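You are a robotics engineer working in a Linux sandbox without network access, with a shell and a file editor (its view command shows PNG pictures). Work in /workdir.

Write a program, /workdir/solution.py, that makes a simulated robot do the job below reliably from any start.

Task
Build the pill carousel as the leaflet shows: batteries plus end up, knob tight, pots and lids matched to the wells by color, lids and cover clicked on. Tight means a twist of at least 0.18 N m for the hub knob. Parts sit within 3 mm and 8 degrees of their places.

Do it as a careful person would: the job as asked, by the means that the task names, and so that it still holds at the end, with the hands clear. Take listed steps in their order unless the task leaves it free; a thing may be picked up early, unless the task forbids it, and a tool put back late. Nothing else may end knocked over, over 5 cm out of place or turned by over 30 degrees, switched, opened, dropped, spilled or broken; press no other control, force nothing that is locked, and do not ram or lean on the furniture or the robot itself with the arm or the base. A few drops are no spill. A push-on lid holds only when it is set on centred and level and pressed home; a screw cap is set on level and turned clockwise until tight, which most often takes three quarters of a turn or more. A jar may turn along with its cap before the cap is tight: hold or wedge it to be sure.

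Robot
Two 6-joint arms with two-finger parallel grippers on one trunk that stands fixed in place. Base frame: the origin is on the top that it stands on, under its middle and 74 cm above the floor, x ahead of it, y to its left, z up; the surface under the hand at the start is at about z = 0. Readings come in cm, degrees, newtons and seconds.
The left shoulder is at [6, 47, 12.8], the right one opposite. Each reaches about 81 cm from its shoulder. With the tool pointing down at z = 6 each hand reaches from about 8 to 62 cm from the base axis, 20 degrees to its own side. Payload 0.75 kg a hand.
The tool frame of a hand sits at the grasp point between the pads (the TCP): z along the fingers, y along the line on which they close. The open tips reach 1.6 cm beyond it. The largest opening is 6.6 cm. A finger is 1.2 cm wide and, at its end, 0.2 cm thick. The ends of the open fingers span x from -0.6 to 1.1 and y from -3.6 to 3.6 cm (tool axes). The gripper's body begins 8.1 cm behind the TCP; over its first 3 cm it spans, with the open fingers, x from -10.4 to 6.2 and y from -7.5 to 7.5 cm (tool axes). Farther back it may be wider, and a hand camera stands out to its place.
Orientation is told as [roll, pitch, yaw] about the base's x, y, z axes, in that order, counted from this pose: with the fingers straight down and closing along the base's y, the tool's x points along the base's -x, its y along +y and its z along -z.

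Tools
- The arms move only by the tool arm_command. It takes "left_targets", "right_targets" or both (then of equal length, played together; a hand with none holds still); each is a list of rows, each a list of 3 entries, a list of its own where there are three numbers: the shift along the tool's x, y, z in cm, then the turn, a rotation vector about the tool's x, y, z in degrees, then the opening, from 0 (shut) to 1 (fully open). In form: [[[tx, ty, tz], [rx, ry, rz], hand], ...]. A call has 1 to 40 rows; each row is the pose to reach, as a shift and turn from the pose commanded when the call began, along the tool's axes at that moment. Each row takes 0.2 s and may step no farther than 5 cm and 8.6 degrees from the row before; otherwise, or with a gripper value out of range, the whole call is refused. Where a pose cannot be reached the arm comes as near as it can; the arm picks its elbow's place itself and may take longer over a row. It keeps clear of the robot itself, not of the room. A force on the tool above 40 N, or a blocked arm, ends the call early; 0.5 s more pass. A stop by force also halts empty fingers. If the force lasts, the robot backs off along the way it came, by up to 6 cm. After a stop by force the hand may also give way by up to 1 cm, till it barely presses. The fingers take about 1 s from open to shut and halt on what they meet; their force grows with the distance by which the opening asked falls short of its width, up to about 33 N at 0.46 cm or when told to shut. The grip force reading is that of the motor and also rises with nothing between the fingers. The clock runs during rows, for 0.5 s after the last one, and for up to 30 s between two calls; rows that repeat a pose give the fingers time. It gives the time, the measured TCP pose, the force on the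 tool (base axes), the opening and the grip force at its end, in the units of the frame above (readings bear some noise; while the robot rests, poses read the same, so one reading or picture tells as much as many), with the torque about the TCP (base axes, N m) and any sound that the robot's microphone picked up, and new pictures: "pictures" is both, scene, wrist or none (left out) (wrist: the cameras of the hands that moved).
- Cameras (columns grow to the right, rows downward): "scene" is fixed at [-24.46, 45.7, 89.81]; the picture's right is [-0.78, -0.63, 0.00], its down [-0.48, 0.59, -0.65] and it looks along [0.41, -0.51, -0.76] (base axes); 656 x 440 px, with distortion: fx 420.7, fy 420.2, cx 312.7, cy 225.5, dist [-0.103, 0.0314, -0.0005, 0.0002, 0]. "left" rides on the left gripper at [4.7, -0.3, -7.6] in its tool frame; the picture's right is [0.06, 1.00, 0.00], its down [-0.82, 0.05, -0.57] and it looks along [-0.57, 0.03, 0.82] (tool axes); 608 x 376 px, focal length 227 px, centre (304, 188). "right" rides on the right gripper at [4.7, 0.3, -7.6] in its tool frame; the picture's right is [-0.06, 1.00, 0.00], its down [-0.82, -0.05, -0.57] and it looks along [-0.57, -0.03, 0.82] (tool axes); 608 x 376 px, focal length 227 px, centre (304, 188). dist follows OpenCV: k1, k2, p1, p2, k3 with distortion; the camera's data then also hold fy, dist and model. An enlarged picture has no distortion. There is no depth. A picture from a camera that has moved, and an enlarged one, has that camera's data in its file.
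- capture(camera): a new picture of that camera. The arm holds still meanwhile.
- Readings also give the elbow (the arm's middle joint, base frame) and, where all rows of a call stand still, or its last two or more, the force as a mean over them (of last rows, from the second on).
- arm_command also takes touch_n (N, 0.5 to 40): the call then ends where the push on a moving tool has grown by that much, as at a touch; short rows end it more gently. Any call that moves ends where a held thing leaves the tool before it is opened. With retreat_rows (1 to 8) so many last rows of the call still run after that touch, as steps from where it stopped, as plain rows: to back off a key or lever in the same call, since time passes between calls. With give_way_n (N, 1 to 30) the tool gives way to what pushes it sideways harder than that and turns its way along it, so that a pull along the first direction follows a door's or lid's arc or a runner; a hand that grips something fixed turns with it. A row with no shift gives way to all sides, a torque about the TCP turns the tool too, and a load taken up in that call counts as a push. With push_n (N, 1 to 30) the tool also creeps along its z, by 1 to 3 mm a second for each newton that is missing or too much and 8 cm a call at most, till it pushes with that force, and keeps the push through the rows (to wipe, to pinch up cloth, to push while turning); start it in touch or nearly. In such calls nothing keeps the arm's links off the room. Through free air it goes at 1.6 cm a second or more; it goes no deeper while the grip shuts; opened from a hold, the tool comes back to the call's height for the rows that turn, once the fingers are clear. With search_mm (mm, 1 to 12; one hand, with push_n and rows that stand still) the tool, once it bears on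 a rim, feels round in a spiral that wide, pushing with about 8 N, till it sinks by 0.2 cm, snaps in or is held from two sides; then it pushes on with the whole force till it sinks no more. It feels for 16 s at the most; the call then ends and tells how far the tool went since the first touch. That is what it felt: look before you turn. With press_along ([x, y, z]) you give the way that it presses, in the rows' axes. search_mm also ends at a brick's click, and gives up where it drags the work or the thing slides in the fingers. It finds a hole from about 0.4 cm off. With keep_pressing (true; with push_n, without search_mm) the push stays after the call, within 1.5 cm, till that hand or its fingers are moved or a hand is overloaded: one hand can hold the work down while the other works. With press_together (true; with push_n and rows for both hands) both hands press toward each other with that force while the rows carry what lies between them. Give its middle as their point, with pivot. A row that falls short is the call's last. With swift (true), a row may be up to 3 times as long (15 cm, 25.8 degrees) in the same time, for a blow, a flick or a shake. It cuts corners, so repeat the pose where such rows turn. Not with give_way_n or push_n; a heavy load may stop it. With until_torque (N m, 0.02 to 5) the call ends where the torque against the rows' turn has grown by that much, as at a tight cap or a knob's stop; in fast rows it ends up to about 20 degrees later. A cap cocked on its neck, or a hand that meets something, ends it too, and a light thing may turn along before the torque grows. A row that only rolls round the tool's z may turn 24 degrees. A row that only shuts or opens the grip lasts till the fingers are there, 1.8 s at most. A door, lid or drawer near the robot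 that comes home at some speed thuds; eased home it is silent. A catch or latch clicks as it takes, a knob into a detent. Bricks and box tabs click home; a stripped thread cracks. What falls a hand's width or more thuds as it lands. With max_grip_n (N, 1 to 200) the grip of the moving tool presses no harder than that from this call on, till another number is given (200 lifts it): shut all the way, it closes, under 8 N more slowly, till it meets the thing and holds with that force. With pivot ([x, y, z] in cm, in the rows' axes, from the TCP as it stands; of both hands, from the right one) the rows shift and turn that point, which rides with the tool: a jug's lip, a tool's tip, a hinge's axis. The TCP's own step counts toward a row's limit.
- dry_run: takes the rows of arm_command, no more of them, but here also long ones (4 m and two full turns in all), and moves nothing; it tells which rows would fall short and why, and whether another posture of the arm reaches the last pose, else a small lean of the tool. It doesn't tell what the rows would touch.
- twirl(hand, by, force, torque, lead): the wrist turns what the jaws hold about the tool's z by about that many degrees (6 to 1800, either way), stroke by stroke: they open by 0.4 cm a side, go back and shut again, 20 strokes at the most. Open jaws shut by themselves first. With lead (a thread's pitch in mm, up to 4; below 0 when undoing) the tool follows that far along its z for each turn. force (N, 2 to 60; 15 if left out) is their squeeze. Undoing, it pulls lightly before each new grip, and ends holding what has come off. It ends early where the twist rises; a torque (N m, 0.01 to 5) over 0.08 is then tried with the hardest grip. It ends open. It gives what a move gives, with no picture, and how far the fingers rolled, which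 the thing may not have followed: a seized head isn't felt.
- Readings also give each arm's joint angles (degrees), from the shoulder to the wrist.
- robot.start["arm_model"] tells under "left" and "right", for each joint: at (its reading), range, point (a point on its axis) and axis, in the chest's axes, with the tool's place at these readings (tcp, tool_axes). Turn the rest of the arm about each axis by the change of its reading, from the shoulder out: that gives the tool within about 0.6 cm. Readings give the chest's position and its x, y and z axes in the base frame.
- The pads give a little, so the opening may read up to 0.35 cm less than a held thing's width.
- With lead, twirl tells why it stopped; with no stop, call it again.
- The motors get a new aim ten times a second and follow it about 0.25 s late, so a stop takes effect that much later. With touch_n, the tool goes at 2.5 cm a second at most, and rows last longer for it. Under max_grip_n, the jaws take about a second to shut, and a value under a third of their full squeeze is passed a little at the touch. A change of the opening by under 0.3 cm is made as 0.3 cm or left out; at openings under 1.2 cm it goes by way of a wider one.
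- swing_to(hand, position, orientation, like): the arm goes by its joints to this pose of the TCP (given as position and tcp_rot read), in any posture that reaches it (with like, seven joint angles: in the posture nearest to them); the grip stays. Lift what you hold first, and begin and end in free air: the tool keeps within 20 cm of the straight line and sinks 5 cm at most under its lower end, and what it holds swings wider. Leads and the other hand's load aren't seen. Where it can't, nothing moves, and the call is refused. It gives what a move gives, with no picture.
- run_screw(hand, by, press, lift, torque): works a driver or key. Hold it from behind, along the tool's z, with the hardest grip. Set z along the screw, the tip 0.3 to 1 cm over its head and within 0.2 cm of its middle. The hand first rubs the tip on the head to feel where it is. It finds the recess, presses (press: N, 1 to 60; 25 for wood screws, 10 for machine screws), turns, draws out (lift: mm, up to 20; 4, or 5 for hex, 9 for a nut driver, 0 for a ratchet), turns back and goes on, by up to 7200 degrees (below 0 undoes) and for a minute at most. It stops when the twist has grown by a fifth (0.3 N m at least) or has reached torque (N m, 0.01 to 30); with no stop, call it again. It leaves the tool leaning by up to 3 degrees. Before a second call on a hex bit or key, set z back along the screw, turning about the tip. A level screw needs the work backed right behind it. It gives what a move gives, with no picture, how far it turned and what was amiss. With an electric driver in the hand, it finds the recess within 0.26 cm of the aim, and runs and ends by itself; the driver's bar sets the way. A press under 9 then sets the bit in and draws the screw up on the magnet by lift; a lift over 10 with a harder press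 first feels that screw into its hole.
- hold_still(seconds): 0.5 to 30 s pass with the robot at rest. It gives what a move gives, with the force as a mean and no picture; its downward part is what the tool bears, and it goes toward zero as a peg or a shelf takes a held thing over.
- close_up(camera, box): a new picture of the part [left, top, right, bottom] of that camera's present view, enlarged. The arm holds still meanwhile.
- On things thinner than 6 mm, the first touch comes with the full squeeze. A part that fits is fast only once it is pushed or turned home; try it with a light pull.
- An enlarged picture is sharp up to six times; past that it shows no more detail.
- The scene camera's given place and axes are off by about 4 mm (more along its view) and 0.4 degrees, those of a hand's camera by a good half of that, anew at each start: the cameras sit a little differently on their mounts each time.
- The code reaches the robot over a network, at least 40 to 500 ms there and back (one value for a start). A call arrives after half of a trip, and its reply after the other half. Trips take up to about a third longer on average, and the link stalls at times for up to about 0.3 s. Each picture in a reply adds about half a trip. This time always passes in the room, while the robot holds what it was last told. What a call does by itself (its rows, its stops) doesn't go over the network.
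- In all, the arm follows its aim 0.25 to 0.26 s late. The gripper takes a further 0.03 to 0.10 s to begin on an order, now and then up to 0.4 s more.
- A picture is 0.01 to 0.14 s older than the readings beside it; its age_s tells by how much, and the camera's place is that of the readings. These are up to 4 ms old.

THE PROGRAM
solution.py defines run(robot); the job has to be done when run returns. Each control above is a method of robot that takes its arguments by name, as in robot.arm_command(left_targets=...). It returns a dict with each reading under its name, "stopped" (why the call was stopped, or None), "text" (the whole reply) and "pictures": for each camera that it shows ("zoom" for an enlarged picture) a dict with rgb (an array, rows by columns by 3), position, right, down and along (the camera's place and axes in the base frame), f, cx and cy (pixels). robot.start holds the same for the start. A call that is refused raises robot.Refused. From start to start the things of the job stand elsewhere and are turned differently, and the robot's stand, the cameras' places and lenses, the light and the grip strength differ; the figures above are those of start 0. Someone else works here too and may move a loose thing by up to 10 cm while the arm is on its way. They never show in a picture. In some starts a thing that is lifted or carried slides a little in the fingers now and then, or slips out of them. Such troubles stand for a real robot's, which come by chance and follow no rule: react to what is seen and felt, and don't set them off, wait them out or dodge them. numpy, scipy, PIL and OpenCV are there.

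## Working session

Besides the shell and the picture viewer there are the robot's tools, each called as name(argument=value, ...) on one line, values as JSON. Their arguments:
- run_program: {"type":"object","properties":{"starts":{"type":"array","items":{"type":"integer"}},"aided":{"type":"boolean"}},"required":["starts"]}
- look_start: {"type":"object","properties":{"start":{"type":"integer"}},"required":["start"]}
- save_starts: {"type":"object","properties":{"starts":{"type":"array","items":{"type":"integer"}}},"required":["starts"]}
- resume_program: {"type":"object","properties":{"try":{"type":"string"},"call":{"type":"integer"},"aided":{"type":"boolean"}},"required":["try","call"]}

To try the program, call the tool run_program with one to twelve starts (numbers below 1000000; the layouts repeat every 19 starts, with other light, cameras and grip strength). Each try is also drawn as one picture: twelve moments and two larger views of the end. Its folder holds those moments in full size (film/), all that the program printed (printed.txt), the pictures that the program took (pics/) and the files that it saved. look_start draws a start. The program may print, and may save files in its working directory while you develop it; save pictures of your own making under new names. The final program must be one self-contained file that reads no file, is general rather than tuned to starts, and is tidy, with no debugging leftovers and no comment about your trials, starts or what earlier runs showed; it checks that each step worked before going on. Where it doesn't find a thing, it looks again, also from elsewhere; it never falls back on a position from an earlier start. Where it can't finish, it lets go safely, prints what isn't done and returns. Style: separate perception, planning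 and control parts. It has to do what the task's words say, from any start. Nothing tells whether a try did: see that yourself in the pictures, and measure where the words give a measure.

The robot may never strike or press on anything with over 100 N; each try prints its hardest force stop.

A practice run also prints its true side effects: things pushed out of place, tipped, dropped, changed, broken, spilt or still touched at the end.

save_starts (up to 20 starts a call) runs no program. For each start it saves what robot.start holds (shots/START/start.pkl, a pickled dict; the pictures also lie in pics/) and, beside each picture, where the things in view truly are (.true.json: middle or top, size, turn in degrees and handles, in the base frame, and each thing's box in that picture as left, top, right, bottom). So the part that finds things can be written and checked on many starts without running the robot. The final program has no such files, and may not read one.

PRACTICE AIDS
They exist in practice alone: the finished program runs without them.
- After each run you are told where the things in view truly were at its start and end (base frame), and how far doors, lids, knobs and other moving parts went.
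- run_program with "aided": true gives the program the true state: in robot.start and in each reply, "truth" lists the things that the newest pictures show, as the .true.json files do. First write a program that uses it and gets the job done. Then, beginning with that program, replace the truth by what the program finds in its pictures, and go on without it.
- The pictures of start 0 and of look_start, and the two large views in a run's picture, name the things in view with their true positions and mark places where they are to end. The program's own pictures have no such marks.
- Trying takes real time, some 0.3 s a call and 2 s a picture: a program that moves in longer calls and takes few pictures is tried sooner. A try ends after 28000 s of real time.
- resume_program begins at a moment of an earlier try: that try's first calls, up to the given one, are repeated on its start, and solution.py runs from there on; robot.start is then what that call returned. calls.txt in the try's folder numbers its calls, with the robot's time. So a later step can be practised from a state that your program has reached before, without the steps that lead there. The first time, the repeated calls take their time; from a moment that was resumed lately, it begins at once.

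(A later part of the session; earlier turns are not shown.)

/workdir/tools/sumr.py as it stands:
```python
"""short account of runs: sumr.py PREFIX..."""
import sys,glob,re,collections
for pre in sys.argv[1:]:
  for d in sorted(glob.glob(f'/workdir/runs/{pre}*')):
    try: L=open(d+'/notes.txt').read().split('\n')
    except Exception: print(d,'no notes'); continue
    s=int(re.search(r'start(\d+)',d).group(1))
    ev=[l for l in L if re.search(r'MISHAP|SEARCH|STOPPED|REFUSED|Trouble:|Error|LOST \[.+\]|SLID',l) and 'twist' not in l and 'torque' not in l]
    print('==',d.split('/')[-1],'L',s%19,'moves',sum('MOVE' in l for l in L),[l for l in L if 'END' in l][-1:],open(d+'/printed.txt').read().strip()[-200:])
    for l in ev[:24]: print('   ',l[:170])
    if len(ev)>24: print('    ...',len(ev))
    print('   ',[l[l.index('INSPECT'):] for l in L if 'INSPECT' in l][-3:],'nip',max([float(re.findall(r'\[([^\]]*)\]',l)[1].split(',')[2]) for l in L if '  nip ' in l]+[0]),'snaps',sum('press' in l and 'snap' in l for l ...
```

run_program(starts=[80,82,83,86,87,89,90,94,78,84,88,92])

```text
start 80: the program ran to its end; ended at 1505 s after 629 calls; force stops 0; side effects: none; picture: runs/027_start80/film.png
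truly, at the start (base frame, cm): carousel base middle [24.4, 3.1, 3.5], turned -90.0 degrees; battery middle [22.9, 34.0, 2.5], turned -10.0 degrees; battery middle [35.6, 61.5, 2.5], turned -65.0 degrees; pill pot middle [16.7, -16.0, 1.7], turned 78.0 degrees; pill pot middle [6.0, -30.0, 1.7], turned 127.0 degrees; pill pot middle [29.3, -33.5, 1.7], turned 33.0 degrees; pill pot middle [12.1, -23.6, 1.7], turned 174.0 degrees; pill pot middle [26.4, -24.7, 1.7], turned 167.0 degrees; pill pot middle [19.2, -23.1, 1.7], turned 147.0 degrees; pill pot middle [31.0, -15.1, 1.7], turned -75.0 degrees; brass bushing middle [24.1, 40.5, 1.9], turned 17.0 degrees; day wheel middle [39.2, 33.7, 1.8], turned -76.0 degrees; pill pot lid middle [32.1, -45.8, 0.6], turned 95.0 degrees; pill pot lid middle [48.3, -21.6, 0.6], turned 115.0 degrees; pill pot lid middle [39.9, -15.0, 0.6], turned -98.0 degrees; pill pot lid middle [38.8, -33.7, 0.6], turned -58.0 degrees
truly, at the end (base frame, cm): carousel base middle [24.4, 3.2, 3.5], turned -90.0 degrees; battery middle [24.0, -7.4, 4.9], turned -40.0 degrees; pill pot middle [19.6, 6.3, 4.5], turned 50.0 degrees; pill pot middle [22.1, 11.4, 4.5], turned 158.0 degrees; pill pot middle [27.5, 12.6, 4.5], turned 86.0 degrees; pill pot middle [31.8, 9.0, 4.5], turned -137.0 degrees; pill pot middle [31.8, 3.4, 4.5], turned -178.0 degrees; pill pot middle [27.3, 0.0, 4.5], turned -141.0 degrees; pill pot middle [22.0, 1.3, 4.5], turned -90.0 degrees; day wheel middle [26.0, 6.3, 4.2], turned -91.0 degrees; pill pot lid middle [19.6, 6.3, 5.9], turned -176.0 degrees; pill pot lid middle [22.1, 11.4, 5.9], turned -165.0 degrees; pill pot lid middle [27.5, 12.6, 5.9], turned -68.0 degrees; pill pot lid middle [31.8, 9.0, 5.9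], turned 2.0 degrees; pill pot lid middle [31.8, 3.4, 5.9], turned -115.0 degrees; pill pot lid middle [27.3, 0.0, 5.9], turned 2.0 degrees
The carousel is built.

start 82: the program ran to its end; ended at 1764 s after 843 calls; force stops 1, the hardest at 40 N; side effects: none; picture: runs/027_start82/film.png
truly, at the start (base frame, cm): carousel base middle [32.3, 5.4, 3.5], turned -90.0 degrees; battery middle [32.0, 56.2, 2.5], turned 170.0 degrees; battery middle [25.4, 49.7, 2.5], turned -120.0 degrees; pill pot middle [19.6, -12.9, 1.7], turned -61.0 degrees; pill pot middle [21.7, -43.3, 1.7], turned 146.0 degrees; pill pot middle [30.8, -29.8, 1.7], turned 144.0 degrees; pill pot middle [23.5, -29.7, 1.7], turned 34.0 degrees; pill pot middle [30.4, -22.5, 1.7], turned -85.0 degrees; pill pot middle [19.0, -19.6, 1.7], turned -70.0 degrees; pill pot middle [29.2, -13.2, 1.7], turned -46.0 degrees; brass bushing middle [19.9, 40.2, 1.9], turned 21.0 degrees; day wheel middle [39.7, 33.2, 1.8], turned -73.0 degrees; pill pot lid middle [46.7, -39.4, 0.6], turned 160.0 degrees; pill pot lid middle [49.7, -20.9, 0.6], turned -137.0 degrees; pill pot lid middle [36.0, -12.7, 0.6], turned -178.0 degrees; pill pot lid middle [37.5, -29.7, 0.6], turned -99.0 degrees
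truly, at the end (base frame, cm): carousel base middle [32.3, 5.6, 3.5], turned -90.0 degrees; pill pot middle [27.4, 8.8, 4.5], turned -60.0 degrees; pill pot middle [35.4, 14.8, 4.5], turned -157.0 degrees; pill pot middle [39.6, 11.2, 4.5], turned 105.0 degrees; pill pot middle [39.4, 5.6, 4.5], turned -56.0 degrees; pill pot middle [34.9, 2.3, 4.5], turned -14.0 degrees; pill pot middle [29.6, 3.7, 4.5], turned -32.0 degrees; day wheel middle [33.8, 8.6, 4.2], turned -92.0 degrees; pill pot lid middle [27.4, 8.8, 5.9], turned -155.0 degrees; pill pot lid middle [30.0, 13.8, 5.9], turned 12.0 degrees; pill pot lid middle [35.4, 14.8, 5.9], turned -135.0 degrees; pill pot lid middle [39.6, 11.2, 5.9], turned -41.0 degrees; pill pot lid middle [39.4, 5.6, 5.9], turned -39.0 degrees; pill pot lid middle [34.9, 2.3, 5.9], turned 105.0 degrees; pill pot lid middle [29.6, 3.7, 5.9], turned -51.0 degrees; battery cover middle [33.9, -4.9, 5.7], turned 90.0 degrees
The carousel is built.

start 83: the program ran to its end; ended at 1181 s after 568 calls; force stops 0; side effects: none; picture: runs/027_start83/film.png
truly, at the start (base frame, cm): carousel base middle [37.3, -4.5, 3.5], turned 0.0 degrees; battery middle [19.0, 19.3, 2.5], turned -99.0 degrees; battery middle [24.0, 33.4, 2.5], turned 130.0 degrees; pill pot middle [18.6, -15.4, 1.7], turned 45.0 degrees; pill pot middle [19.0, -55.3, 1.7], turned 101.0 degrees; pill pot middle [30.3, -42.0, 1.7], turned -94.0 degrees; pill pot middle [10.2, -32.4, 1.7], turned 167.0 degrees; pill pot middle [31.7, -28.7, 1.7], turned -84.0 degrees; pill pot middle [22.5, -33.4, 1.7], turned 59.0 degrees; pill pot middle [24.8, -22.5, 1.7], turned 146.0 degrees; brass bushing middle [31.5, 45.8, 1.9], turned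 5.0 degrees; day wheel middle [41.0, 23.5, 1.8], turned -65.0 degrees; pill pot lid middle [42.1, -54.0, 0.6], turned -100.0 degrees; pill pot lid middle [48.0, -33.3, 0.6], turned -104.0 degrees; pill pot lid middle [42.6, -22.2, 0.6], turned -89.0 degrees; pill pot lid middle [39.1, -42.8, 0.6], turned -94.0 degrees
truly, at the end (base frame, cm): carousel base middle [37.2, -4.6, 3.5], turned 0.0 degrees; battery middle [47.8, -1.2, 4.9], turned -98.0 degrees; battery middle [47.7, -5.0, 4.9], turned 173.0 degrees; pill pot middle [34.1, -9.6, 4.5], turned 92.0 degrees; pill pot middle [29.0, -7.2, 4.5], turned -153.0 degrees; pill pot middle [27.8, -1.8, 4.5], turned -93.0 degrees; pill pot middle [31.2, 2.6, 4.5], turned 32.0 degrees; pill pot middle [36.8, 2.7, 4.5], turned -84.0 degrees; pill pot middle [40.2, -1.7, 4.5], turned 61.0 degrees; pill pot middle [39.1, -7.1, 4.5], turned 100.0 degrees; brass bushing middle [34.1, -3.1, 4.3], turned -54.0 degrees; day wheel middle [34.0, -3.1, 4.2], turned 1.0 degrees; pill pot lid middle [34.1, -9.6, 5.9], turned -85.0 degrees; pill pot lid middle [29.0, -7.2, 5.9], turned -57.0 degrees; pill pot lid middle [27.8, -1.8, 5.9], turned -43.0 degrees; pill pot lid middle [31.2, 2.6, 5.9], turned -48.0 degrees
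The carousel is built.

start 86: the program ran to its end; ended at 1362 s after 669 calls; force stops 0; side effects: none; picture: runs/027_start86/film.png
truly, at the start (base frame, cm): carousel base middle [30.7, -0.7, 3.5], turned -89.0 degrees; battery middle [8.7, 9.8, 2.5], turned 16.0 degrees; battery middle [19.8, 41.9, 2.5], turned -106.0 degrees; pill pot middle [14.2, -16.2, 1.7], turned -41.0 degrees; pill pot middle [25.1, -51.2, 1.7], turned 47.0 degrees; pill pot middle [26.5, -38.4, 1.7], turned -113.0 degrees; pill pot middle [1.8, -28.4, 1.7], turned 10.0 degrees; pill pot middle [23.1, -22.0, 1.7], turned -104.0 degrees; pill pot middle [14.5, -28.3, 1.7], turned -20.0 degrees; pill pot middle [31.5, -18.9, 1.7], turned -65.0 degrees; brass bushing middle [46.0, 8.0, 1.9], turned 175.0 degrees; day wheel middle [38.7, 26.6, 1.8], turned -177.0 degrees; pill pot lid middle [40.4, -47.9, 0.6], turned -35.0 degrees; pill pot lid middle [46.0, -27.2, 0.6], turned -113.0 degrees; pill pot lid middle [38.5, -20.0, 0.6], turned -96.0 degrees; pill pot lid middle [30.2, -28.0, 0.6], turned -67.0 degrees
truly, at the end (base frame, cm): carousel base middle [30.7, -0.7, 3.5], turned -89.0 degrees; pill pot middle [25.7, 2.1, 4.5], turned -85.0 degrees; pill pot middle [27.8, 7.2, 4.5], turned -176.0 degrees; pill pot middle [33.1, 8.9, 4.5], turned -54.0 degrees; pill pot middle [37.7, 5.6, 4.5], turned -106.0 degrees; pill pot middle [38.0, 0.0, 4.5], turned -101.0 degrees; pill pot middle [33.9, -3.7, 4.5], turned 57.0 degrees; pill pot middle [28.4, -2.7, 4.5], turned -76.0 degrees; brass bushing middle [32.1, 2.5, 4.3], turned 162.0 degrees; day wheel middle [32.1, 2.5, 4.2], turned -87.0 degrees; pill pot lid middle [25.7, 2.1, 5.9], turned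 52.0 degrees; pill pot lid middle [27.8, 7.2, 5.9], turned -96.0 degrees; pill pot lid middle [33.1, 8.9, 5.9], turned -2.0 degrees; pill pot lid middle [37.7, 5.6, 5.9], turned 14.0 degrees; pill pot lid middle [38.0, 0.0, 5.9], turned -5.0 degrees; pill pot lid middle [33.9, -3.7, 5.9], turned -52.0 degrees
The carousel is built.

start 87: the program ran to its end; ended at 1705 s after 704 calls; force stops 0; side effects: none; picture: runs/027_start87/film.png
truly, at the start (base frame, cm): carousel base middle [31.4, 7.9, 3.5], turned -79.0 degrees; battery middle [24.0, 59.2, 2.5], turned -108.0 degrees; battery middle [21.3, 30.9, 2.5], turned 89.0 degrees; pill pot middle [23.7, -12.5, 1.7], turned 113.0 degrees; pill pot middle [17.2, -33.2, 1.7], turned -1.0 degrees; pill pot middle [26.9, -30.7, 1.7], turned -75.0 degrees; pill pot middle [7.0, -20.3, 1.7], turned -60.0 degrees; pill pot middle [29.8, -24.4, 1.7], turned -99.0 degrees; pill pot middle [15.2, -23.6, 1.7], turned -29.0 degrees; pill pot middle [31.3, -13.0, 1.7], turned 162.0 degrees; brass bushing middle [34.3, 28.0, 1.9], turned 62.0 degrees; day wheel middle [49.3, 41.1, 1.8], turned -177.0 degrees; pill pot lid middle [35.0, -36.2, 0.6], turned 85.0 degrees; pill pot lid middle [55.6, -20.5, 0.6], turned -105.0 degrees; pill pot lid middle [41.0, -11.8, 0.6], turned -88.0 degrees; pill pot lid middle [38.5, -29.4, 0.6], turned -79.0 degrees
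truly, at the end (base frame, cm): carousel base middle [31.4, 7.9, 3.5], turned -79.0 degrees; battery middle [33.0, -2.4, 4.9], turned 69.0 degrees; pill pot middle [26.1, 10.1, 4.5], turned 122.0 degrees; pill pot middle [27.6, 15.5, 4.5], turned 85.0 degrees; pill pot middle [32.7, 17.6, 4.5], turned -35.0 degrees; pill pot middle [37.6, 15.0, 4.5], turned -20.0 degrees; pill pot middle [38.5, 9.4, 4.5], turned -104.0 degrees; pill pot middle [34.8, 5.3, 4.5], turned -6.0 degrees; pill pot middle [29.3, 5.5, 4.5], turned -172.0 degrees; brass bushing middle [32.3, 11.2, 4.3], turned 43.0 degrees; day wheel middle [32.4, 11.2, 4.2], turned -80.0 degrees; pill pot lid middle [26.1, 10.1, 5.9], turned 141.0 degrees; pill pot lid middle [27.6, 15.5, 5.9], turned -171.0 degrees; pill pot lid middle [32.7, 17.6, 5.9], turned 11.0 degrees; pill pot lid middle [37.6, 15.0, 5.9], turned -8.0 degrees; pill pot lid middle [38.5, 9.4, 5.9], turned 27.0 degrees
The carousel is built.

start 89: the program ran to its end; ended at 1146 s after 550 calls; force stops 0; side effects: none; picture: runs/027_start89/film.png
truly, at the start (base frame, cm): carousel base middle [34.1, -5.6, 3.5], turned 9.0 degrees; battery middle [18.1, 31.5, 2.5], turned 86.0 degrees; battery middle [19.6, 17.1, 2.5], turned -78.0 degrees; pill pot middle [18.9, -31.3, 1.7], turned 22.0 degrees; pill pot middle [19.2, -55.8, 1.7], turned 146.0 degrees; pill pot middle [31.3, -41.8, 1.7], turned 116.0 degrees; pill pot middle [23.2, -37.5, 1.7], turned -85.0 degrees; pill pot middle [29.3, -32.1, 1.7], turned -93.0 degrees; pill pot middle [5.3, -29.9, 1.7], turned 40.0 degrees; pill pot middle [30.1, -26.2, 1.7], turned -91.0 degrees; brass bushing middle [23.4, -22.0, 1.9], turned -88.0 degrees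; day wheel middle [40.4, 24.6, 1.8], turned -69.0 degrees; pill pot lid middle [40.6, -53.4, 0.6], turned 113.0 degrees; pill pot lid middle [55.3, -34.8, 0.6], turned -88.0 degrees; pill pot lid middle [37.0, -23.4, 0.6], turned -91.0 degrees; pill pot lid middle [39.2, -42.0, 0.6], turned -78.0 degrees
truly, at the end (base frame, cm): carousel base middle [34.1, -5.7, 3.5], turned 9.0 degrees; pill pot middle [32.0, -11.1, 4.5], turned 110.0 degrees; pill pot middle [26.6, -9.6, 4.5], turned -111.0 degrees; pill pot middle [24.5, -4.4, 4.5], turned 127.0 degrees; pill pot middle [27.2, 0.4, 4.5], turned -42.0 degrees; pill pot middle [32.7, 1.4, 4.5], turned -143.0 degrees; pill pot middle [36.8, -2.3, 4.5], turned -5.0 degrees; pill pot middle [36.5, -7.9, 4.5], turned -108.0 degrees; day wheel middle [30.9, -4.7, 4.2], turned 10.0 degrees; pill pot lid middle [32.0, -11.1, 5.9], turned 154.0 degrees; pill pot lid middle [26.6, -9.6, 5.9], turned -32.0 degrees; pill pot lid middle [24.5, -4.4, 5.9], turned -96.0 degrees; pill pot lid middle [27.2, 0.4, 5.9], turned -38.0 degrees; pill pot lid middle [32.7, 1.4, 5.9], turned -97.0 degrees; pill pot lid middle [36.8, -2.3, 5.9], turned -66.0 degrees; pill pot lid middle [36.5, -7.9, 5.9], turned -37.0 degrees
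The carousel is built.

start 90: the program ran to its end; ended at 1390 s after 635 calls; force stops 0; side effects: none; picture: runs/027_start90/film.png
truly, at the start (base frame, cm): carousel base middle [29.9, 5.8, 3.5], turned -90.0 degrees; battery middle [22.2, 50.5, 2.5], turned -150.0 degrees; battery middle [45.0, 58.6, 2.5], turned -163.0 degrees; pill pot middle [10.2, -4.4, 1.7], turned 109.0 degrees; pill pot middle [23.6, -38.1, 1.7], turned 170.0 degrees; pill pot middle [26.2, -31.2, 1.7], turned -91.0 degrees; pill pot middle [6.7, -18.6, 1.7], turned -30.0 degrees; pill pot middle [28.3, -20.4, 1.7], turned -65.0 degrees; pill pot middle [15.1, -20.4, 1.7], turned -161.0 degrees; pill pot middle [21.3, -12.6, 1.7], turned 166.0 degrees; brass bushing middle [17.1, 26.7, 1.9], turned -146.0 degrees; day wheel middle [40.8, 33.4, 1.8], turned -78.0 degrees; pill pot lid middle [42.1, -37.2, 0.6], turned 169.0 degrees; pill pot lid middle [54.6, -21.4, 0.6], turned -94.0 degrees; pill pot lid middle [37.3, -13.7, 0.6], turned -115.0 degrees; pill pot lid middle [33.4, -31.9, 0.6], turned -85.0 degrees
truly, at the end (base frame, cm): carousel base middle [29.9, 5.9, 3.5], turned -90.0 degrees; battery middle [29.7, -4.6, 4.9], turned 123.0 degrees; pill pot middle [24.9, 9.2, 4.5], turned 30.0 degrees; pill pot middle [27.5, 14.2, 4.5], turned -101.0 degrees; pill pot middle [33.0, 15.2, 4.5], turned -61.0 degrees; pill pot middle [37.3, 11.7, 4.5], turned -1.0 degrees; pill pot middle [37.1, 6.2, 4.5], turned -36.0 degrees; pill pot middle [32.6, 2.8, 4.5], turned -109.0 degrees; pill pot middle [27.2, 4.2, 4.5], turned 179.0 degrees; day wheel middle [31.4, 9.1, 4.2], turned -91.0 degrees; pill pot lid middle [24.9, 9.2, 6.1], turned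 -129.0 degrees; pill pot lid middle [27.5, 14.2, 5.9], turned 14.0 degrees; pill pot lid middle [33.0, 15.2, 5.9], turned -57.0 degrees; pill pot lid middle [37.3, 11.7, 5.9], turned -26.0 degrees; pill pot lid middle [37.1, 6.2, 5.9], turned -87.0 degrees; pill pot lid middle [32.6, 2.8, 5.9], turned -9.0 degrees
The carousel is built.

start 94: the program ran to its end; ended at 1082 s after 538 calls; force stops 0; side effects: none; picture: runs/027_start94/film.png
truly, at the start (base frame, cm): carousel base middle [27.7, -0.4, 3.5], turned 168.0 degrees; battery middle [21.6, 37.2, 2.5], turned 169.0 degrees; battery middle [9.2, 18.7, 2.5], turned 112.0 degrees; pill pot middle [6.6, -9.4, 1.7], turned 34.0 degrees; pill pot middle [30.7, -48.7, 1.7], turned -61.0 degrees; pill pot middle [20.5, -38.3, 1.7], turned 85.0 degrees; pill pot middle [25.1, -19.9, 1.7], turned -171.0 degrees; pill pot middle [28.1, -29.7, 1.7], turned -74.0 degrees; pill pot middle [17.2, -25.7, 1.7], turned 121.0 degrees; pill pot middle [31.2, -21.7, 1.7], turned -106.0 degrees; brass bushing middle [33.6, 47.6, 1.9], turned 137.0 degrees; day wheel middle [41.0, 28.5, 1.8], turned -65.0 degrees; pill pot lid middle [38.7, -45.4, 0.6], turned 177.0 degrees; pill pot lid middle [55.8, -25.4, 0.6], turned 83.0 degrees; pill pot lid middle [40.4, -19.1, 0.6], turned -106.0 degrees; pill pot lid middle [32.1, -37.7, 0.6], turned -153.0 degrees
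truly, at the end (base frame, cm): carousel base middle [27.7, -0.3, 3.5], turned 169.0 degrees; pill pot middle [31.7, 3.9, 4.5], turned 62.0 degrees; pill pot middle [36.1, 0.5, 4.5], turned 2.0 degrees; pill pot middle [36.2, -5.0, 4.5], turned 69.0 degrees; pill pot middle [31.9, -8.5, 4.5], turned -138.0 degrees; pill pot middle [24.0, -2.4, 4.5], turned 95.0 degrees; pill pot middle [26.3, 2.6, 4.5], turned 5.0 degrees; brass bushing middle [30.5, -2.3, 4.3], turned 80.0 degrees; day wheel middle [30.4, -2.3, 4.2], turned 168.0 degrees; pill pot lid middle [31.7, 3.9, 5.9], turned -91.0 degrees; pill pot lid middle [36.1, 0.5, 5.9], turned 88.0 degrees; pill pot lid middle [36.2, -5.0, 5.9], turned -96.0 degrees; pill pot lid middle [31.9, -8.5, 5.9], turned -150.0 degrees; pill pot lid middle [26.5, -7.4, 5.9], turned -102.0 degrees; pill pot lid middle [24.0, -2.4, 5.9], turned -172.0 degrees; pill pot lid middle [26.3, 2.6, 5.9], turned -3.0 degrees
The carousel is built.

start 78: the program ran to its end; ended at 1100 s after 533 calls; force stops 0; side effects: none; picture: runs/027_start78/film.png
truly, at the start (base frame, cm): carousel base middle [25.9, 3.9, 3.5], turned -16.0 degrees; battery middle [37.3, 50.1, 2.5], turned -100.0 degrees; battery middle [8.7, 27.2, 2.5], turned 142.0 degrees; pill pot middle [12.7, -17.8, 1.7], turned 50.0 degrees; pill pot middle [12.4, -34.3, 1.7], turned 123.0 degrees; pill pot middle [31.2, -29.3, 1.7], turned -61.0 degrees; pill pot middle [23.6, -35.9, 1.7], turned 128.0 degrees; pill pot middle [31.2, -22.7, 1.7], turned -95.0 degrees; pill pot middle [21.8, -24.8, 1.7], turned -170.0 degrees; pill pot middle [30.5, -15.6, 1.7], turned 26.0 degrees; brass bushing middle [57.1, 39.8, 1.9], turned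 -12.0 degrees; day wheel middle [40.9, 33.2, 1.8], turned -74.0 degrees; pill pot lid middle [36.9, -41.3, 0.6], turned 180.0 degrees; pill pot lid middle [45.9, -19.0, 0.6], turned -108.0 degrees; pill pot lid middle [38.5, -15.0, 0.6], turned -96.0 degrees; pill pot lid middle [41.3, -30.5, 0.6], turned 156.0 degrees
truly, at the end (base frame, cm): carousel base middle [25.8, 4.1, 3.5], turned -16.0 degrees; pill pot middle [21.1, 0.1, 4.5], turned 80.0 degrees; pill pot middle [17.1, 4.0, 4.5], turned -179.0 degrees; pill pot middle [17.6, 9.5, 4.5], turned -64.0 degrees; pill pot middle [27.5, 10.9, 4.5], turned -68.0 degrees; pill pot middle [29.5, 5.7, 4.5], turned 161.0 degrees; pill pot middle [26.7, 0.9, 4.5], turned -21.0 degrees; brass bushing middle [23.2, 6.4, 4.3], turned -56.0 degrees; day wheel middle [23.1, 6.3, 4.2], turned -18.0 degrees; pill pot lid middle [21.1, 0.1, 5.9], turned -62.0 degrees; pill pot lid middle [17.1, 4.0, 5.9], turned -35.0 degrees; pill pot lid middle [17.6, 9.5, 5.9], turned -67.0 degrees; pill pot lid middle [22.3, 12.7, 5.9], turned 94.0 degrees; pill pot lid middle [27.5, 10.9, 5.9], turned 18.0 degrees; pill pot lid middle [29.5, 5.7, 5.9], turned -82.0 degrees; pill pot lid middle [26.7, 0.9, 5.9], turned -9.0 degrees
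The carousel is built.

start 84: the program ran to its end; ended at 1326 s after 571 calls; force stops 0; side effects: none; picture: runs/027_start84/film.png
truly, at the start (base frame, cm): carousel base middle [32.5, -14.1, 3.5], turned -90.0 degrees; battery middle [30.5, 38.4, 2.5], turned 121.0 degrees; battery middle [13.0, 31.0, 2.5], turned 100.0 degrees; pill pot middle [9.0, -21.4, 1.7], turned -177.0 degrees; pill pot middle [18.6, -54.8, 1.7], turned -15.0 degrees; pill pot middle [29.8, -52.4, 1.7], turned -113.0 degrees; pill pot middle [12.2, -34.1, 1.7], turned -179.0 degrees; pill pot middle [23.4, -45.0, 1.7], turned -114.0 degrees; pill pot middle [22.6, -36.0, 1.7], turned -88.0 degrees; pill pot middle [30.8, -32.7, 1.7], turned -167.0 degrees; brass bushing middle [22.8, 5.5, 1.9], turned -119.0 degrees; day wheel middle [39.6, 14.9, 1.8], turned -62.0 degrees; pill pot lid middle [47.8, -58.2, 0.6], turned -95.0 degrees; pill pot lid middle [47.7, -41.1, 0.6], turned -105.0 degrees; pill pot lid middle [38.0, -32.5, 0.6], turned -102.0 degrees; pill pot lid middle [38.6, -49.9, 0.6], turned -81.0 degrees
truly, at the end (base frame, cm): carousel base middle [32.2, -14.3, 3.5], turned -89.0 degrees; pill pot middle [27.3, -11.1, 4.5], turned 122.0 degrees; pill pot middle [29.6, -6.1, 4.5], turned 0.0 degrees; pill pot middle [35.0, -4.9, 4.5], turned -1.0 degrees; pill pot middle [39.3, -8.3, 4.5], turned 90.0 degrees; pill pot middle [39.4, -13.8, 4.5], turned -70.0 degrees; pill pot middle [35.2, -17.3, 4.5], turned 17.0 degrees; pill pot middle [29.7, -16.1, 4.5], turned -168.0 degrees; day wheel middle [33.7, -11.1, 4.2], turned -89.0 degrees; pill pot lid middle [27.3, -11.1, 5.9], turned 11.0 degrees; pill pot lid middle [29.6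, -6.1, 5.9], turned -60.0 degrees; pill pot lid middle [35.0, -4.9, 5.9], turned 153.0 degrees; pill pot lid middle [39.3, -8.3, 5.9], turned 9.0 degrees; pill pot lid middle [39.4, -13.8, 5.9], turned -164.0 degrees; pill pot lid middle [35.2, -17.3, 5.9], turned -1.0 degrees; pill pot lid middle [29.7, -16.1, 5.9], turned 35.0 degrees
The carousel is built.

start 88: the program ran to its end; ended at 1417 s after 690 calls; force stops 0; side effects: none; picture: runs/027_start88/film.png
truly, at the start (base frame, cm): carousel base middle [32.5, 5.9, 3.5], turned -90.0 degrees; battery middle [21.2, 48.5, 2.5], turned -117.0 degrees; pill pot middle [9.1, -1.8, 1.7], turned 54.0 degrees; pill pot middle [26.7, -38.5, 1.7], turned 148.0 degrees; pill pot middle [31.9, -30.8, 1.7], turned -97.0 degrees; pill pot middle [13.4, -23.0, 1.7], turned -93.0 degrees; pill pot middle [22.3, -13.4, 1.7], turned -90.0 degrees; pill pot middle [25.8, -24.4, 1.7], turned -95.0 degrees; pill pot middle [30.3, -15.3, 1.7], turned 100.0 degrees; brass bushing middle [22.4, 37.9, 1.9], turned 62.0 degrees; day wheel middle [39.5, 34.3, 1.8], turned -61.0 degrees; pill pot lid middle [42.9, -38.6, 0.6], turned -30.0 degrees; pill pot lid middle [62.6, -18.9, 0.6], turned 156.0 degrees; pill pot lid middle [47.4, -13.1, 0.6], turned 118.0 degrees; pill pot lid middle [39.5, -30.1, 0.6], turned -77.0 degrees; pill pot lid middle [48.6, -2.9, 0.6], turned -76.0 degrees
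truly, at the end (base frame, cm): carousel base middle [32.5, 6.0, 3.5], turned -90.0 degrees; pill pot middle [27.4, 9.1, 4.5], turned -6.0 degrees; pill pot middle [29.7, 14.1, 4.5], turned -105.0 degrees; pill pot middle [35.1, 15.5, 4.5], turned -53.0 degrees; pill pot middle [39.5, 12.1, 4.5], turned -28.0 degrees; pill pot middle [39.6, 6.5, 4.5], turned -89.0 degrees; pill pot middle [35.4, 2.9, 4.5], turned -16.0 degrees; pill pot middle [29.9, 4.0, 4.5], turned 162.0 degrees; day wheel middle [33.8, 9.2, 4.2], turned -89.0 degrees; pill pot lid middle [27.4, 9.1, 5.9], turned 15.0 degrees; pill pot lid middle [29.7, 14.1, 5.9], turned 38.0 degrees; pill pot lid middle [35.0, 15.5, 6.1], turned 150.0 degrees; pill pot lid middle [39.5, 12.1, 5.9], turned -15.0 degrees; pill pot lid middle [39.6, 6.5, 5.9], turned -61.0 degrees; pill pot lid middle [35.4, 2.9, 5.9], turned 9.0 degrees; pill pot lid middle [29.9, 4.0, 6.1], turned -14.0 degrees
The carousel is built.

start 92: the program ran to its end; ended at 1485 s after 673 calls; force stops 0; side effects: none; picture: runs/027_start92/film.png
truly, at the start (base frame, cm): carousel base middle [27.7, 12.0, 3.5], turned -90.0 degrees; pill pot middle [10.2, -1.9, 1.7], turned 41.0 degrees; pill pot middle [4.7, -29.8, 1.7], turned -31.0 degrees; pill pot middle [24.5, -30.0, 1.7], turned -73.0 degrees; pill pot middle [16.6, -32.8, 1.7], turned 131.0 degrees; pill pot middle [25.7, -19.8, 1.7], turned -112.0 degrees; pill pot middle [10.1, -17.5, 1.7], turned 144.0 degrees; pill pot middle [19.0, -6.3, 1.7], turned -178.0 degrees; brass bushing middle [10.5, 11.5, 1.9], turned -152.0 degrees; day wheel middle [43.5, 57.3, 1.8], turned -89.0 degrees; pill pot lid middle [34.2, -31.8, 0.6], turned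 -99.0 degrees; pill pot lid middle [40.8, -18.1, 0.6], turned -103.0 degrees; pill pot lid middle [31.4, -8.1, 0.6], turned -68.0 degrees; pill pot lid middle [33.5, -24.6, 0.6], turned -84.0 degrees; pill pot lid middle [43.7, -9.1, 0.6], turned -175.0 degrees; pill pot lid middle [55.5, -18.1, 0.6], turned 42.0 degrees
truly, at the end (base frame, cm): carousel base middle [27.6, 12.2, 3.5], turned -90.0 degrees; pill pot middle [22.6, 15.4, 4.5], turned -51.0 degrees; pill pot middle [30.5, 21.6, 4.5], turned -28.0 degrees; pill pot middle [34.8, 18.1, 4.5], turned -154.0 degrees; pill pot middle [34.8, 12.6, 4.5], turned -127.0 degrees; pill pot middle [30.4, 9.0, 4.5], turned 158.0 degrees; pill pot middle [25.0, 10.4, 4.5], turned 167.0 degrees; day wheel middle [29.0, 15.3, 4.2], turned -90.0 degrees; pill pot lid middle [22.6, 15.4, 5.9], turned -72.0 degrees; pill pot lid middle [25.1, 20.4, 5.9], turned -133.0 degrees; pill pot lid middle [30.5, 21.6, 5.9], turned -8.0 degrees; pill pot lid middle [34.8, 18.1, 5.9], turned -25.0 degrees; pill pot lid middle [34.8, 12.6, 5.9], turned -177.0 degrees; pill pot lid middle [30.4, 9.0, 5.9], turned 42.0 degrees; pill pot lid middle [25.0, 10.4, 5.9], turned 22.0 degrees; battery cover middle [29.2, 1.7, 5.7], turned 90.0 degrees
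The carousel is built.
```

```bash
cd /workdir; cp -r src bak/src_08; python tools/sumr.py 027 | cut -c1-260
```

```text
== 027_start78 L 2 moves 22 ['[533 p106 1453s] END cpu 127.86'] The carousel is built.
    [224 p46 711s] MISHAP the fingers missed the green pot 
    [226 p46 714s] SEARCH green pot [ 23.75 -36.07]
    ['INSPECT [] [-0.21  0.25 -2.7 ]'] nip 0.59 snaps 8 forces [('17', 8), ('22', 2), ('2', 1)]
== 027_start80 L 4 moves 27 ['[629 p125 1729s] END cpu 170.01'] The carousel is built.
    [44 p20 361s] LOST ['blue lid']
    [44 p20 361s] SEARCH blue lid [ 40.81 -28.76]
    [109 p38 503s] MISHAP the fingers missed the cover 
    [111 p38 506s] SEARCH cover [46.22 51.81]
    ['INSPECT [] [ 0.05  0.05 -1.05]'] nip 0.57 snaps 8 forces [('17', 8), ('2', 1), ('22', 1)]
== 027_start82 L 6 moves 34 ['[843 p145 2041s] END cpu 165.72'] The carousel is built.
    [44 p20 286s] LOST ['battery']
    [44 p20 286s] SEARCH battery [32.4  56.31]
    [136 p38 491s] STOPPED stopped in row 4 (left hand): the force on the tool passed its limit at 40 N (the readings are from after the stop); the commanded pose is now the 
    [136 p38 491s] MISHAP stopped in row 4 (left hand): the force on the tool passed its limit at 40 N (the readings are from after the stop); the commanded pose is now the m
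    [359 p70 987s] MISHAP the fingers missed the orange pot 
    [361 p70 989s] SEARCH orange pot [17.89 -1.54]
    [685 p125 1707s] MISHAP the purple lid does not go in 
    [719 p129 1783s] MISHAP the purple lid does not go in 
    [754 p133 1865s] MISHAP the purple lid does not go in 
    ['INSPECT [] [ 0.14 -0.06 -4.24]', 'INSPECT [] [ 0.18 -0.05 -3.34]', 'INSPECT [] [ 0.18 -0.04 -2.85]'] nip 0.51 snaps 8 forces [('17', 9), ('22', 2), ('2', 1)]
== 027_start83 L 7 moves 23 ['[568 p110 1454s] END cpu 147.76'] The carousel is built.
    ['INSPECT [] [-0.06 -0.09  0.15]'] nip 0.51 snaps 8 forces [('17', 8), ('2', 1), ('22', 1)]
== 027_start84 L 8 moves 25 ['[571 p112 1606s] END cpu 160.32'] The carousel is built.
    [83 p27 458s] STOPPED stopped in row 7 (left hand): the held thing left the tool; the commanded pose is now the measured one
    [83 p27 458s] MISHAP stopped in row 7 (left hand): the held thing left the tool; the commanded pose is now the measured one 
    [86 p27 461s] SEARCH battery [14.97 19.41]
    ['INSPECT [] [-0.07 -0.08  0.26]'] nip 0.53 snaps 8 forces [('17', 8), ('2', 1), ('22', 1)]
== 027_start86 L 10 moves 30 ['[669 p122 1547s] END cpu 121.72'] The carousel is built.
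    [105 p32 354s]    in hand cover sup 0.80 245 SLID pos [0.08 0.03 4.6 ] moved [-0.01  0.02  0.69] [0.27 1.44 0.11] tint [196.36   0.07   0.6 ]
    [105 p32 354s] MISHAP the cover has slid in the fingers 
    [109 p33 364s]    in hand cover sup 0.81 245 SLID pos [0.04 0.03 5.1 ] moved [-0.05  0.01  0.5 ] [-0.13 -0.28 -0.08] tint [183.33   0.05   0.75]
    [109 p33 364s] MISHAP the cover has slid in the fingers 
    [295 p58 753s] MISHAP the green pot does not go in 
    ['INSPECT [] [0.03 0.01 1.69]'] nip 0.59 snaps 8 forces [('17', 8), ('22', 4), ('2', 1)]
== 027_start87 L 11 moves 32 ['[704 p129 1803s] END cpu 143.91'] The carousel is built.
    [101 p31 370s] MISHAP the fingers missed the cover 
    [103 p31 372s] SEARCH cover [38.77 56.77]
    [684 p127 1758s]    in hand blue lid sup 0.67 286 SLID pos [ 0.24 -0.07  1.86] moved [-0.08 -0.07  0.  ] [ 0.61  4.22 -0.04] tint [218.57   0.74   0.45]
    ['INSPECT [] [ 0.08  0.06 -1.15]'] nip 0.51 snaps 8 forces [('17', 8), ('22', 3), ('2', 1)]
== 027_start88 L 12 moves 31 ['[690 p127 1663s] END cpu 141.82'] The carousel is built.
    [153 p41 497s] MISHAP the fingers missed the wheel 
    [155 p41 499s] SEARCH wheel [39.63 34.18]
    [380 p75 990s] MISHAP the pink pot does not go home 
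    [617 p115 1516s] MISHAP the pink lid does not go in 
    ['INSPECT [] [ 0.02 -0.08  0.21]'] nip 0.56 snaps 8 forces [('17', 8), ('2', 1)]
== 027_start89 L 13 moves 22 ['[550 p108 1446s] END cpu 110.56'] The carousel is built.
    [91 p30 336s] MISHAP the fingers missed the cover 
    [93 p30 339s] SEARCH cover [24.48 46.52]
    ['INSPECT [] [-0.09 -0.25  0.79]'] nip 0.49 snaps 8 forces [('17', 8), ('2', 1), ('22', 1)]
== 027_start90 L 14 moves 28 ['[635 p121 1600s] END cpu 140.15'] The carousel is built.
    ['INSPECT [] [-0.   -0.   -1.54]'] nip 0.52 snaps 7 forces [('17', 7), ('2', 1), ('22', 1)]
== 027_start92 L 16 moves 32 ['[673 p130 1666s] END cpu 163.06'] The carousel is built.
    [44 p20 269s] LOST ['battery']
    [44 p20 269s] SEARCH battery [ 8.01 19.83]
    ['INSPECT [] [ 0.01 -0.11 -1.05]'] nip 0.57 snaps 8 forces [('17', 8), ('2', 1)]
== 027_start94 L 18 moves 20 ['[538 p102 1309s] END cpu 101.01'] The carousel is built.
    ['INSPECT [] [ 0.06 -0.07 -0.08]'] nip 0.59 snaps 8 forces [('17', 8), ('22', 3), ('2', 1)]
```

```bash
cd /workdir; awk -F'[][ ]' '$2>=100 && $2<=150' runs/027_start82/notes.txt | grep -v "verify\|audit\|cand " | cut -c1-230
```

```text
[100 p32 421s]    line up 1 [0.02 0.01]
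[101 p32 423s]    dip moved [-0.06 -0.15  0.03  0.11 -0.25  0.03]
[101 p32 423s]    ENTRY battery 0.55 -0.43 [36.15 -4.85  3.96] F [5.0, 6.3, -0.8] stretch 54.35 
[102 p32 425s]    slide off [0.01 0.03 0.  ] F [5.5, 7.8, 1.6]
[102 p32 425s]    HOME battery [ 0.01  0.03 -0.2 ]
[105 p32 428s]    slide off [ 0.04 -0.09  0.19] F [0.6, 1.4, 0.4]
[106 p33 430s]    observe base right sup 0.71 289 miss [0.04 0.01 0.08] [ 0.27  0.61 -0.05] sur 1.23 now [ 34.16   8.87 -89.3 ] tint None
[106 p33 430s]    seated battery sup 0.79 138 True [ 0.02  0.03 -0.15] 0.24
[106 p33 430s]    FITTED battery [-0.04  0.03  0.  ] -45.04
[106 p33 430s] CHECKPOINT 106 cover
[106 p33 430s] MOVE cover left cost 3.51 lean 20.00 twist 20.87 62.29 play 0.90 0.90 stop None
[107 p33 433s]    travel right miss [-0.15 -0.04 -0.22 -0.01  0.2  -0.4 ] bias [0.   0.02 0.12 0.   0.06 0.  ]
[108 p33 436s]    travel left miss [-0.11 -0.29  0.68  0.21 -0.3  -0.09] bias [ 0.    0.07  0.11  0.   -0.08  0.  ]
[110 p34 438s]    observe base left sup 0.63 179 miss [ 0.19 -0.02 -0.01] [-0.34 -0.19 -0.33] sur 0.91 now [ 34.29   8.89 -89.47] tint [348.     0.06   0.31]
[110 p34 438s]    observe battery left sup 0.71 116 miss [-0.03 -0.03 -0.07] [ 0.19 -0.47 -0.  ] sur 0.91 now [13.64 -2.01 14.93] tint [18.26  0.06  0.79]
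[110 p34 438s]    observe battery left sup 0.72 97 miss [ 0.03  0.07 -0.07] [ 0.23 -1.06  0.  ] sur 1.10 now [ 13.66   1.9  -45.05] tint [228.57   0.15   0.55]
[111 p34 442s]    travel left miss [-0.    0.07 -0.17  0.11 -0.13 -0.01] bias [ 0.    0.01  0.21  0.   -0.14  0.  ]
[112 p35 443s]    observe cover left sup 0.93 125 miss [-0.16 -0.03 -0.  ] [-0.11  0.13  0.18] sur 0.28 now [ 43.39  54.23 121.81] tint [20.87  0.11  0.78]
[114 p35 444s]    slide off [-0.17 -0.   -0.05] F [-4.8, -0.2, -1.4]
[114 p35 444s]    line up 0 [-0.16  0.  ]
[115 p35 445s]    slide off [-0.12  0.09 -0.09] F [2.9, 0.9, -2.0]
[116 p35 447s]    gripped cover gap 4.62 26.10 off [-0.12  0.09 -0.08]
[117 p35 455s]    travel left miss [ 0.06  0.51 -0.6   0.02  0.37  0.07] bias [ 0.    0.03  0.18  0.   -0.16  0.  ]
[118 p36 456s]    in hand cover sup 0.67 231 firm pos [1.05 0.12 3.7 ] moved [ 0.05  0.13 -0.09] [ 0.42  0.32 -0.39] tint [18.26  0.12  0.76]
[118 p36 456s]    observe base left sup 0.65 76 miss [-0.03 -0.04  0.07] [ 0.03  0.21 -0.87] sur 0.97 now [ 34.29   8.89 -89.77] tint [335.     0.07   0.35]
[118 p36 456s]    observe battery left sup 0.00 0 miss [0. 0. 0.] [0. 0. 0.] sur inf now [13.65 -1.99 14.93] tint None
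[118 p36 456s]    observe battery left sup 0.00 0 miss [0. 0. 0.] [0. 0. 0.] sur inf now [ 13.66   1.91 -45.05] tint None
[119 p36 459s]    slide off [-0.06  0.14  0.29] F [-5.1, 12.2, -3.0]
[120 p37 460s]    in hand cover sup 0.62 232 firm pos [1.06 0.11 3.7 ] moved [ 0.05  0.13 -0.09] [ 0.31  0.31 -0.36] tint [20.43  0.12  0.78]
[120 p37 460s]    observe base left sup 0.73 48 miss [-0.01  0.04  0.03] [ 0.28 -0.14  0.19] sur 0.52 now [ 34.28   8.91 -89.7 ] tint [300.     0.04   0.32]
[120 p37 460s]    observe battery left sup 0.00 0 miss [0. 0. 0.] [0. 0. 0.] sur inf now [13.65 -1.99 14.93] tint None
[120 p37 460s]    observe battery left sup 0.00 0 miss [0. 0. 0.] [0. 0. 0.] sur inf now [ 13.66   1.91 -45.05] tint None
[120 p37 460s]    line up 0 [-0.1   0.15]
[121 p37 462s]    line up 1 [-0.1  0. ]
[122 p37 465s]    line up 2 [-0.09 -0.02]
[123 p37 467s]    line up 3 [-0.1  0.1]
[124 p37 470s]    line up 4 [-0.05 -0.03]
[125 p37 472s]    dip moved [-0.07 -0.2   0.45  0.18 -0.42 -0.07]
[125 p37 472s]    ENTRY cover 0.55 -0.61 [34.27 -4.78  3.78] F [0.9, -2.5, -2.4] stretch 58.11 
[126 p37 475s]    slide off [-0.04  0.04  0.14] F [3.7, -8.4, 0.1]
[126 p37 475s]    HOME cover [-0.03  0.03  0.29]
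[129 p37 479s]    slide off [-0.07 -0.    0.33] F [2.4, -5.3, 1.4]
[130 p38 480s]    observe base left sup 0.71 38 miss [-0.02 -0.17  0.03] [ 0.21 -0.09  0.  ] sur 1.11 now [ 34.32   8.81 -89.71] tint [351.43   0.07   0.4 ]
[130 p38 480s]    observe battery left sup 0.00 0 miss [0. 0. 0.] [0. 0. 0.] sur inf now [13.65 -1.99 14.93] tint None
[130 p38 480s]    observe battery left sup 0.00 0 miss [0. 0. 0.] [0. 0. 0.] sur inf now [ 13.66   1.91 -45.05] tint None
[130 p38 480s]    seated cover sup 0.85 203 True [0.05 0.08 0.13] 0.27
[130 p38 480s]    FITTED cover [-0.07  0.03 -0.  ] 179.71
[132 p38 483s]    slide off [-0.12 -0.02 -0.11] F [5.9, -16.1, 1.5]
[132 p38 483s]    line up 0 [-0.14  0.02]
[133 p38 485s]    dip moved [ 0.   -0.39 -0.32  0.09  0.6   0.09]
[134 p38 486s]    press 17 z [33.03 -4.91  7.58] F [-2.0, 8.6, 15.8] 
[135 p38 488s]    press 22 z [33.03 -4.89  7.56] F [11.9, -16.0, 29.9] 
[136 p38 491s] STOPPED stopped in row 4 (left hand): the force on the tool passed its limit at 40 N (the readings are from after the stop); the commanded pose is now the measured one
[136 p38 491s] MISHAP stopped in row 4 (left hand): the force on the tool passed its limit at 40 N (the readings are from after the stop); the commanded pose is now the measured one 
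[138 p38 494s]    slide off [ 0.08  0.06 -0.5 ] F [0.8, -1.5, -1.3]
[138 p38 494s] MOVE cover right cost 0.74 lean -0.00 twist -55.73 -55.42 play 0.90 0.90 stop None
[139 p38 497s]    travel left miss [ 0.54  0.2   0.32 -0.54 -0.19  0.49] bias [ 0.    0.13  0.08  0.   -0.09  0.  ]
[141 p38 501s]    travel right miss [ 0.07 -0.1  -0.13  0.35  0.44 -0.3 ] bias [0.   0.02 0.08 0.   0.1  0.  ]
[143 p39 503s]    observe base right sup 0.51 113 miss [-0.05  0.12 -0.28] [-0.43 -0.12  0.  ] sur 1.40 now [ 34.28   8.93 -89.59] tint [280.     0.04   0.31]
[143 p39 503s]    observe battery right sup 0.00 0 miss [0. 0. 0.] [0. 0. 0.] sur inf now [13.65 -1.99 14.93] tint None
[143 p39 503s]    observe battery right sup 0.00 0 miss [0. 0. 0.] [0. 0. 0.] sur inf now [ 13.66   1.9  -45.05] tint None
[144 p39 504s]    travel right miss [ 0.01 -0.09 -0.02  0.24  0.26 -0.1 ] bias [ 0.   -0.    0.05  0.    0.19  0.  ]
[145 p40 505s]    observe cover right sup 0.85 199 miss [ 0.   -0.07  0.1 ] [-0.17  0.53  0.14] sur 0.84 now [ 13.72   0.06 179.84] tint [20.    0.08  0.81]
[147 p40 507s]    slide off [-0.25 -0.04  0.06] F [-4.8, -7.2, -3.1]
[147 p40 507s]    line up 0 [-0.26 -0.04]
[148 p40 508s]    line up 1 [-0.02  0.19]
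[149 p40 510s]    slide off [-0.15  0.02 -0.04] F [0.8, 2.8, -1.3]
[150 p40 512s]    gripped cover gap 4.62 26.10 off [-0.16  0.01 -0.03]
[150 p40 512s]    tight route -0.50
```

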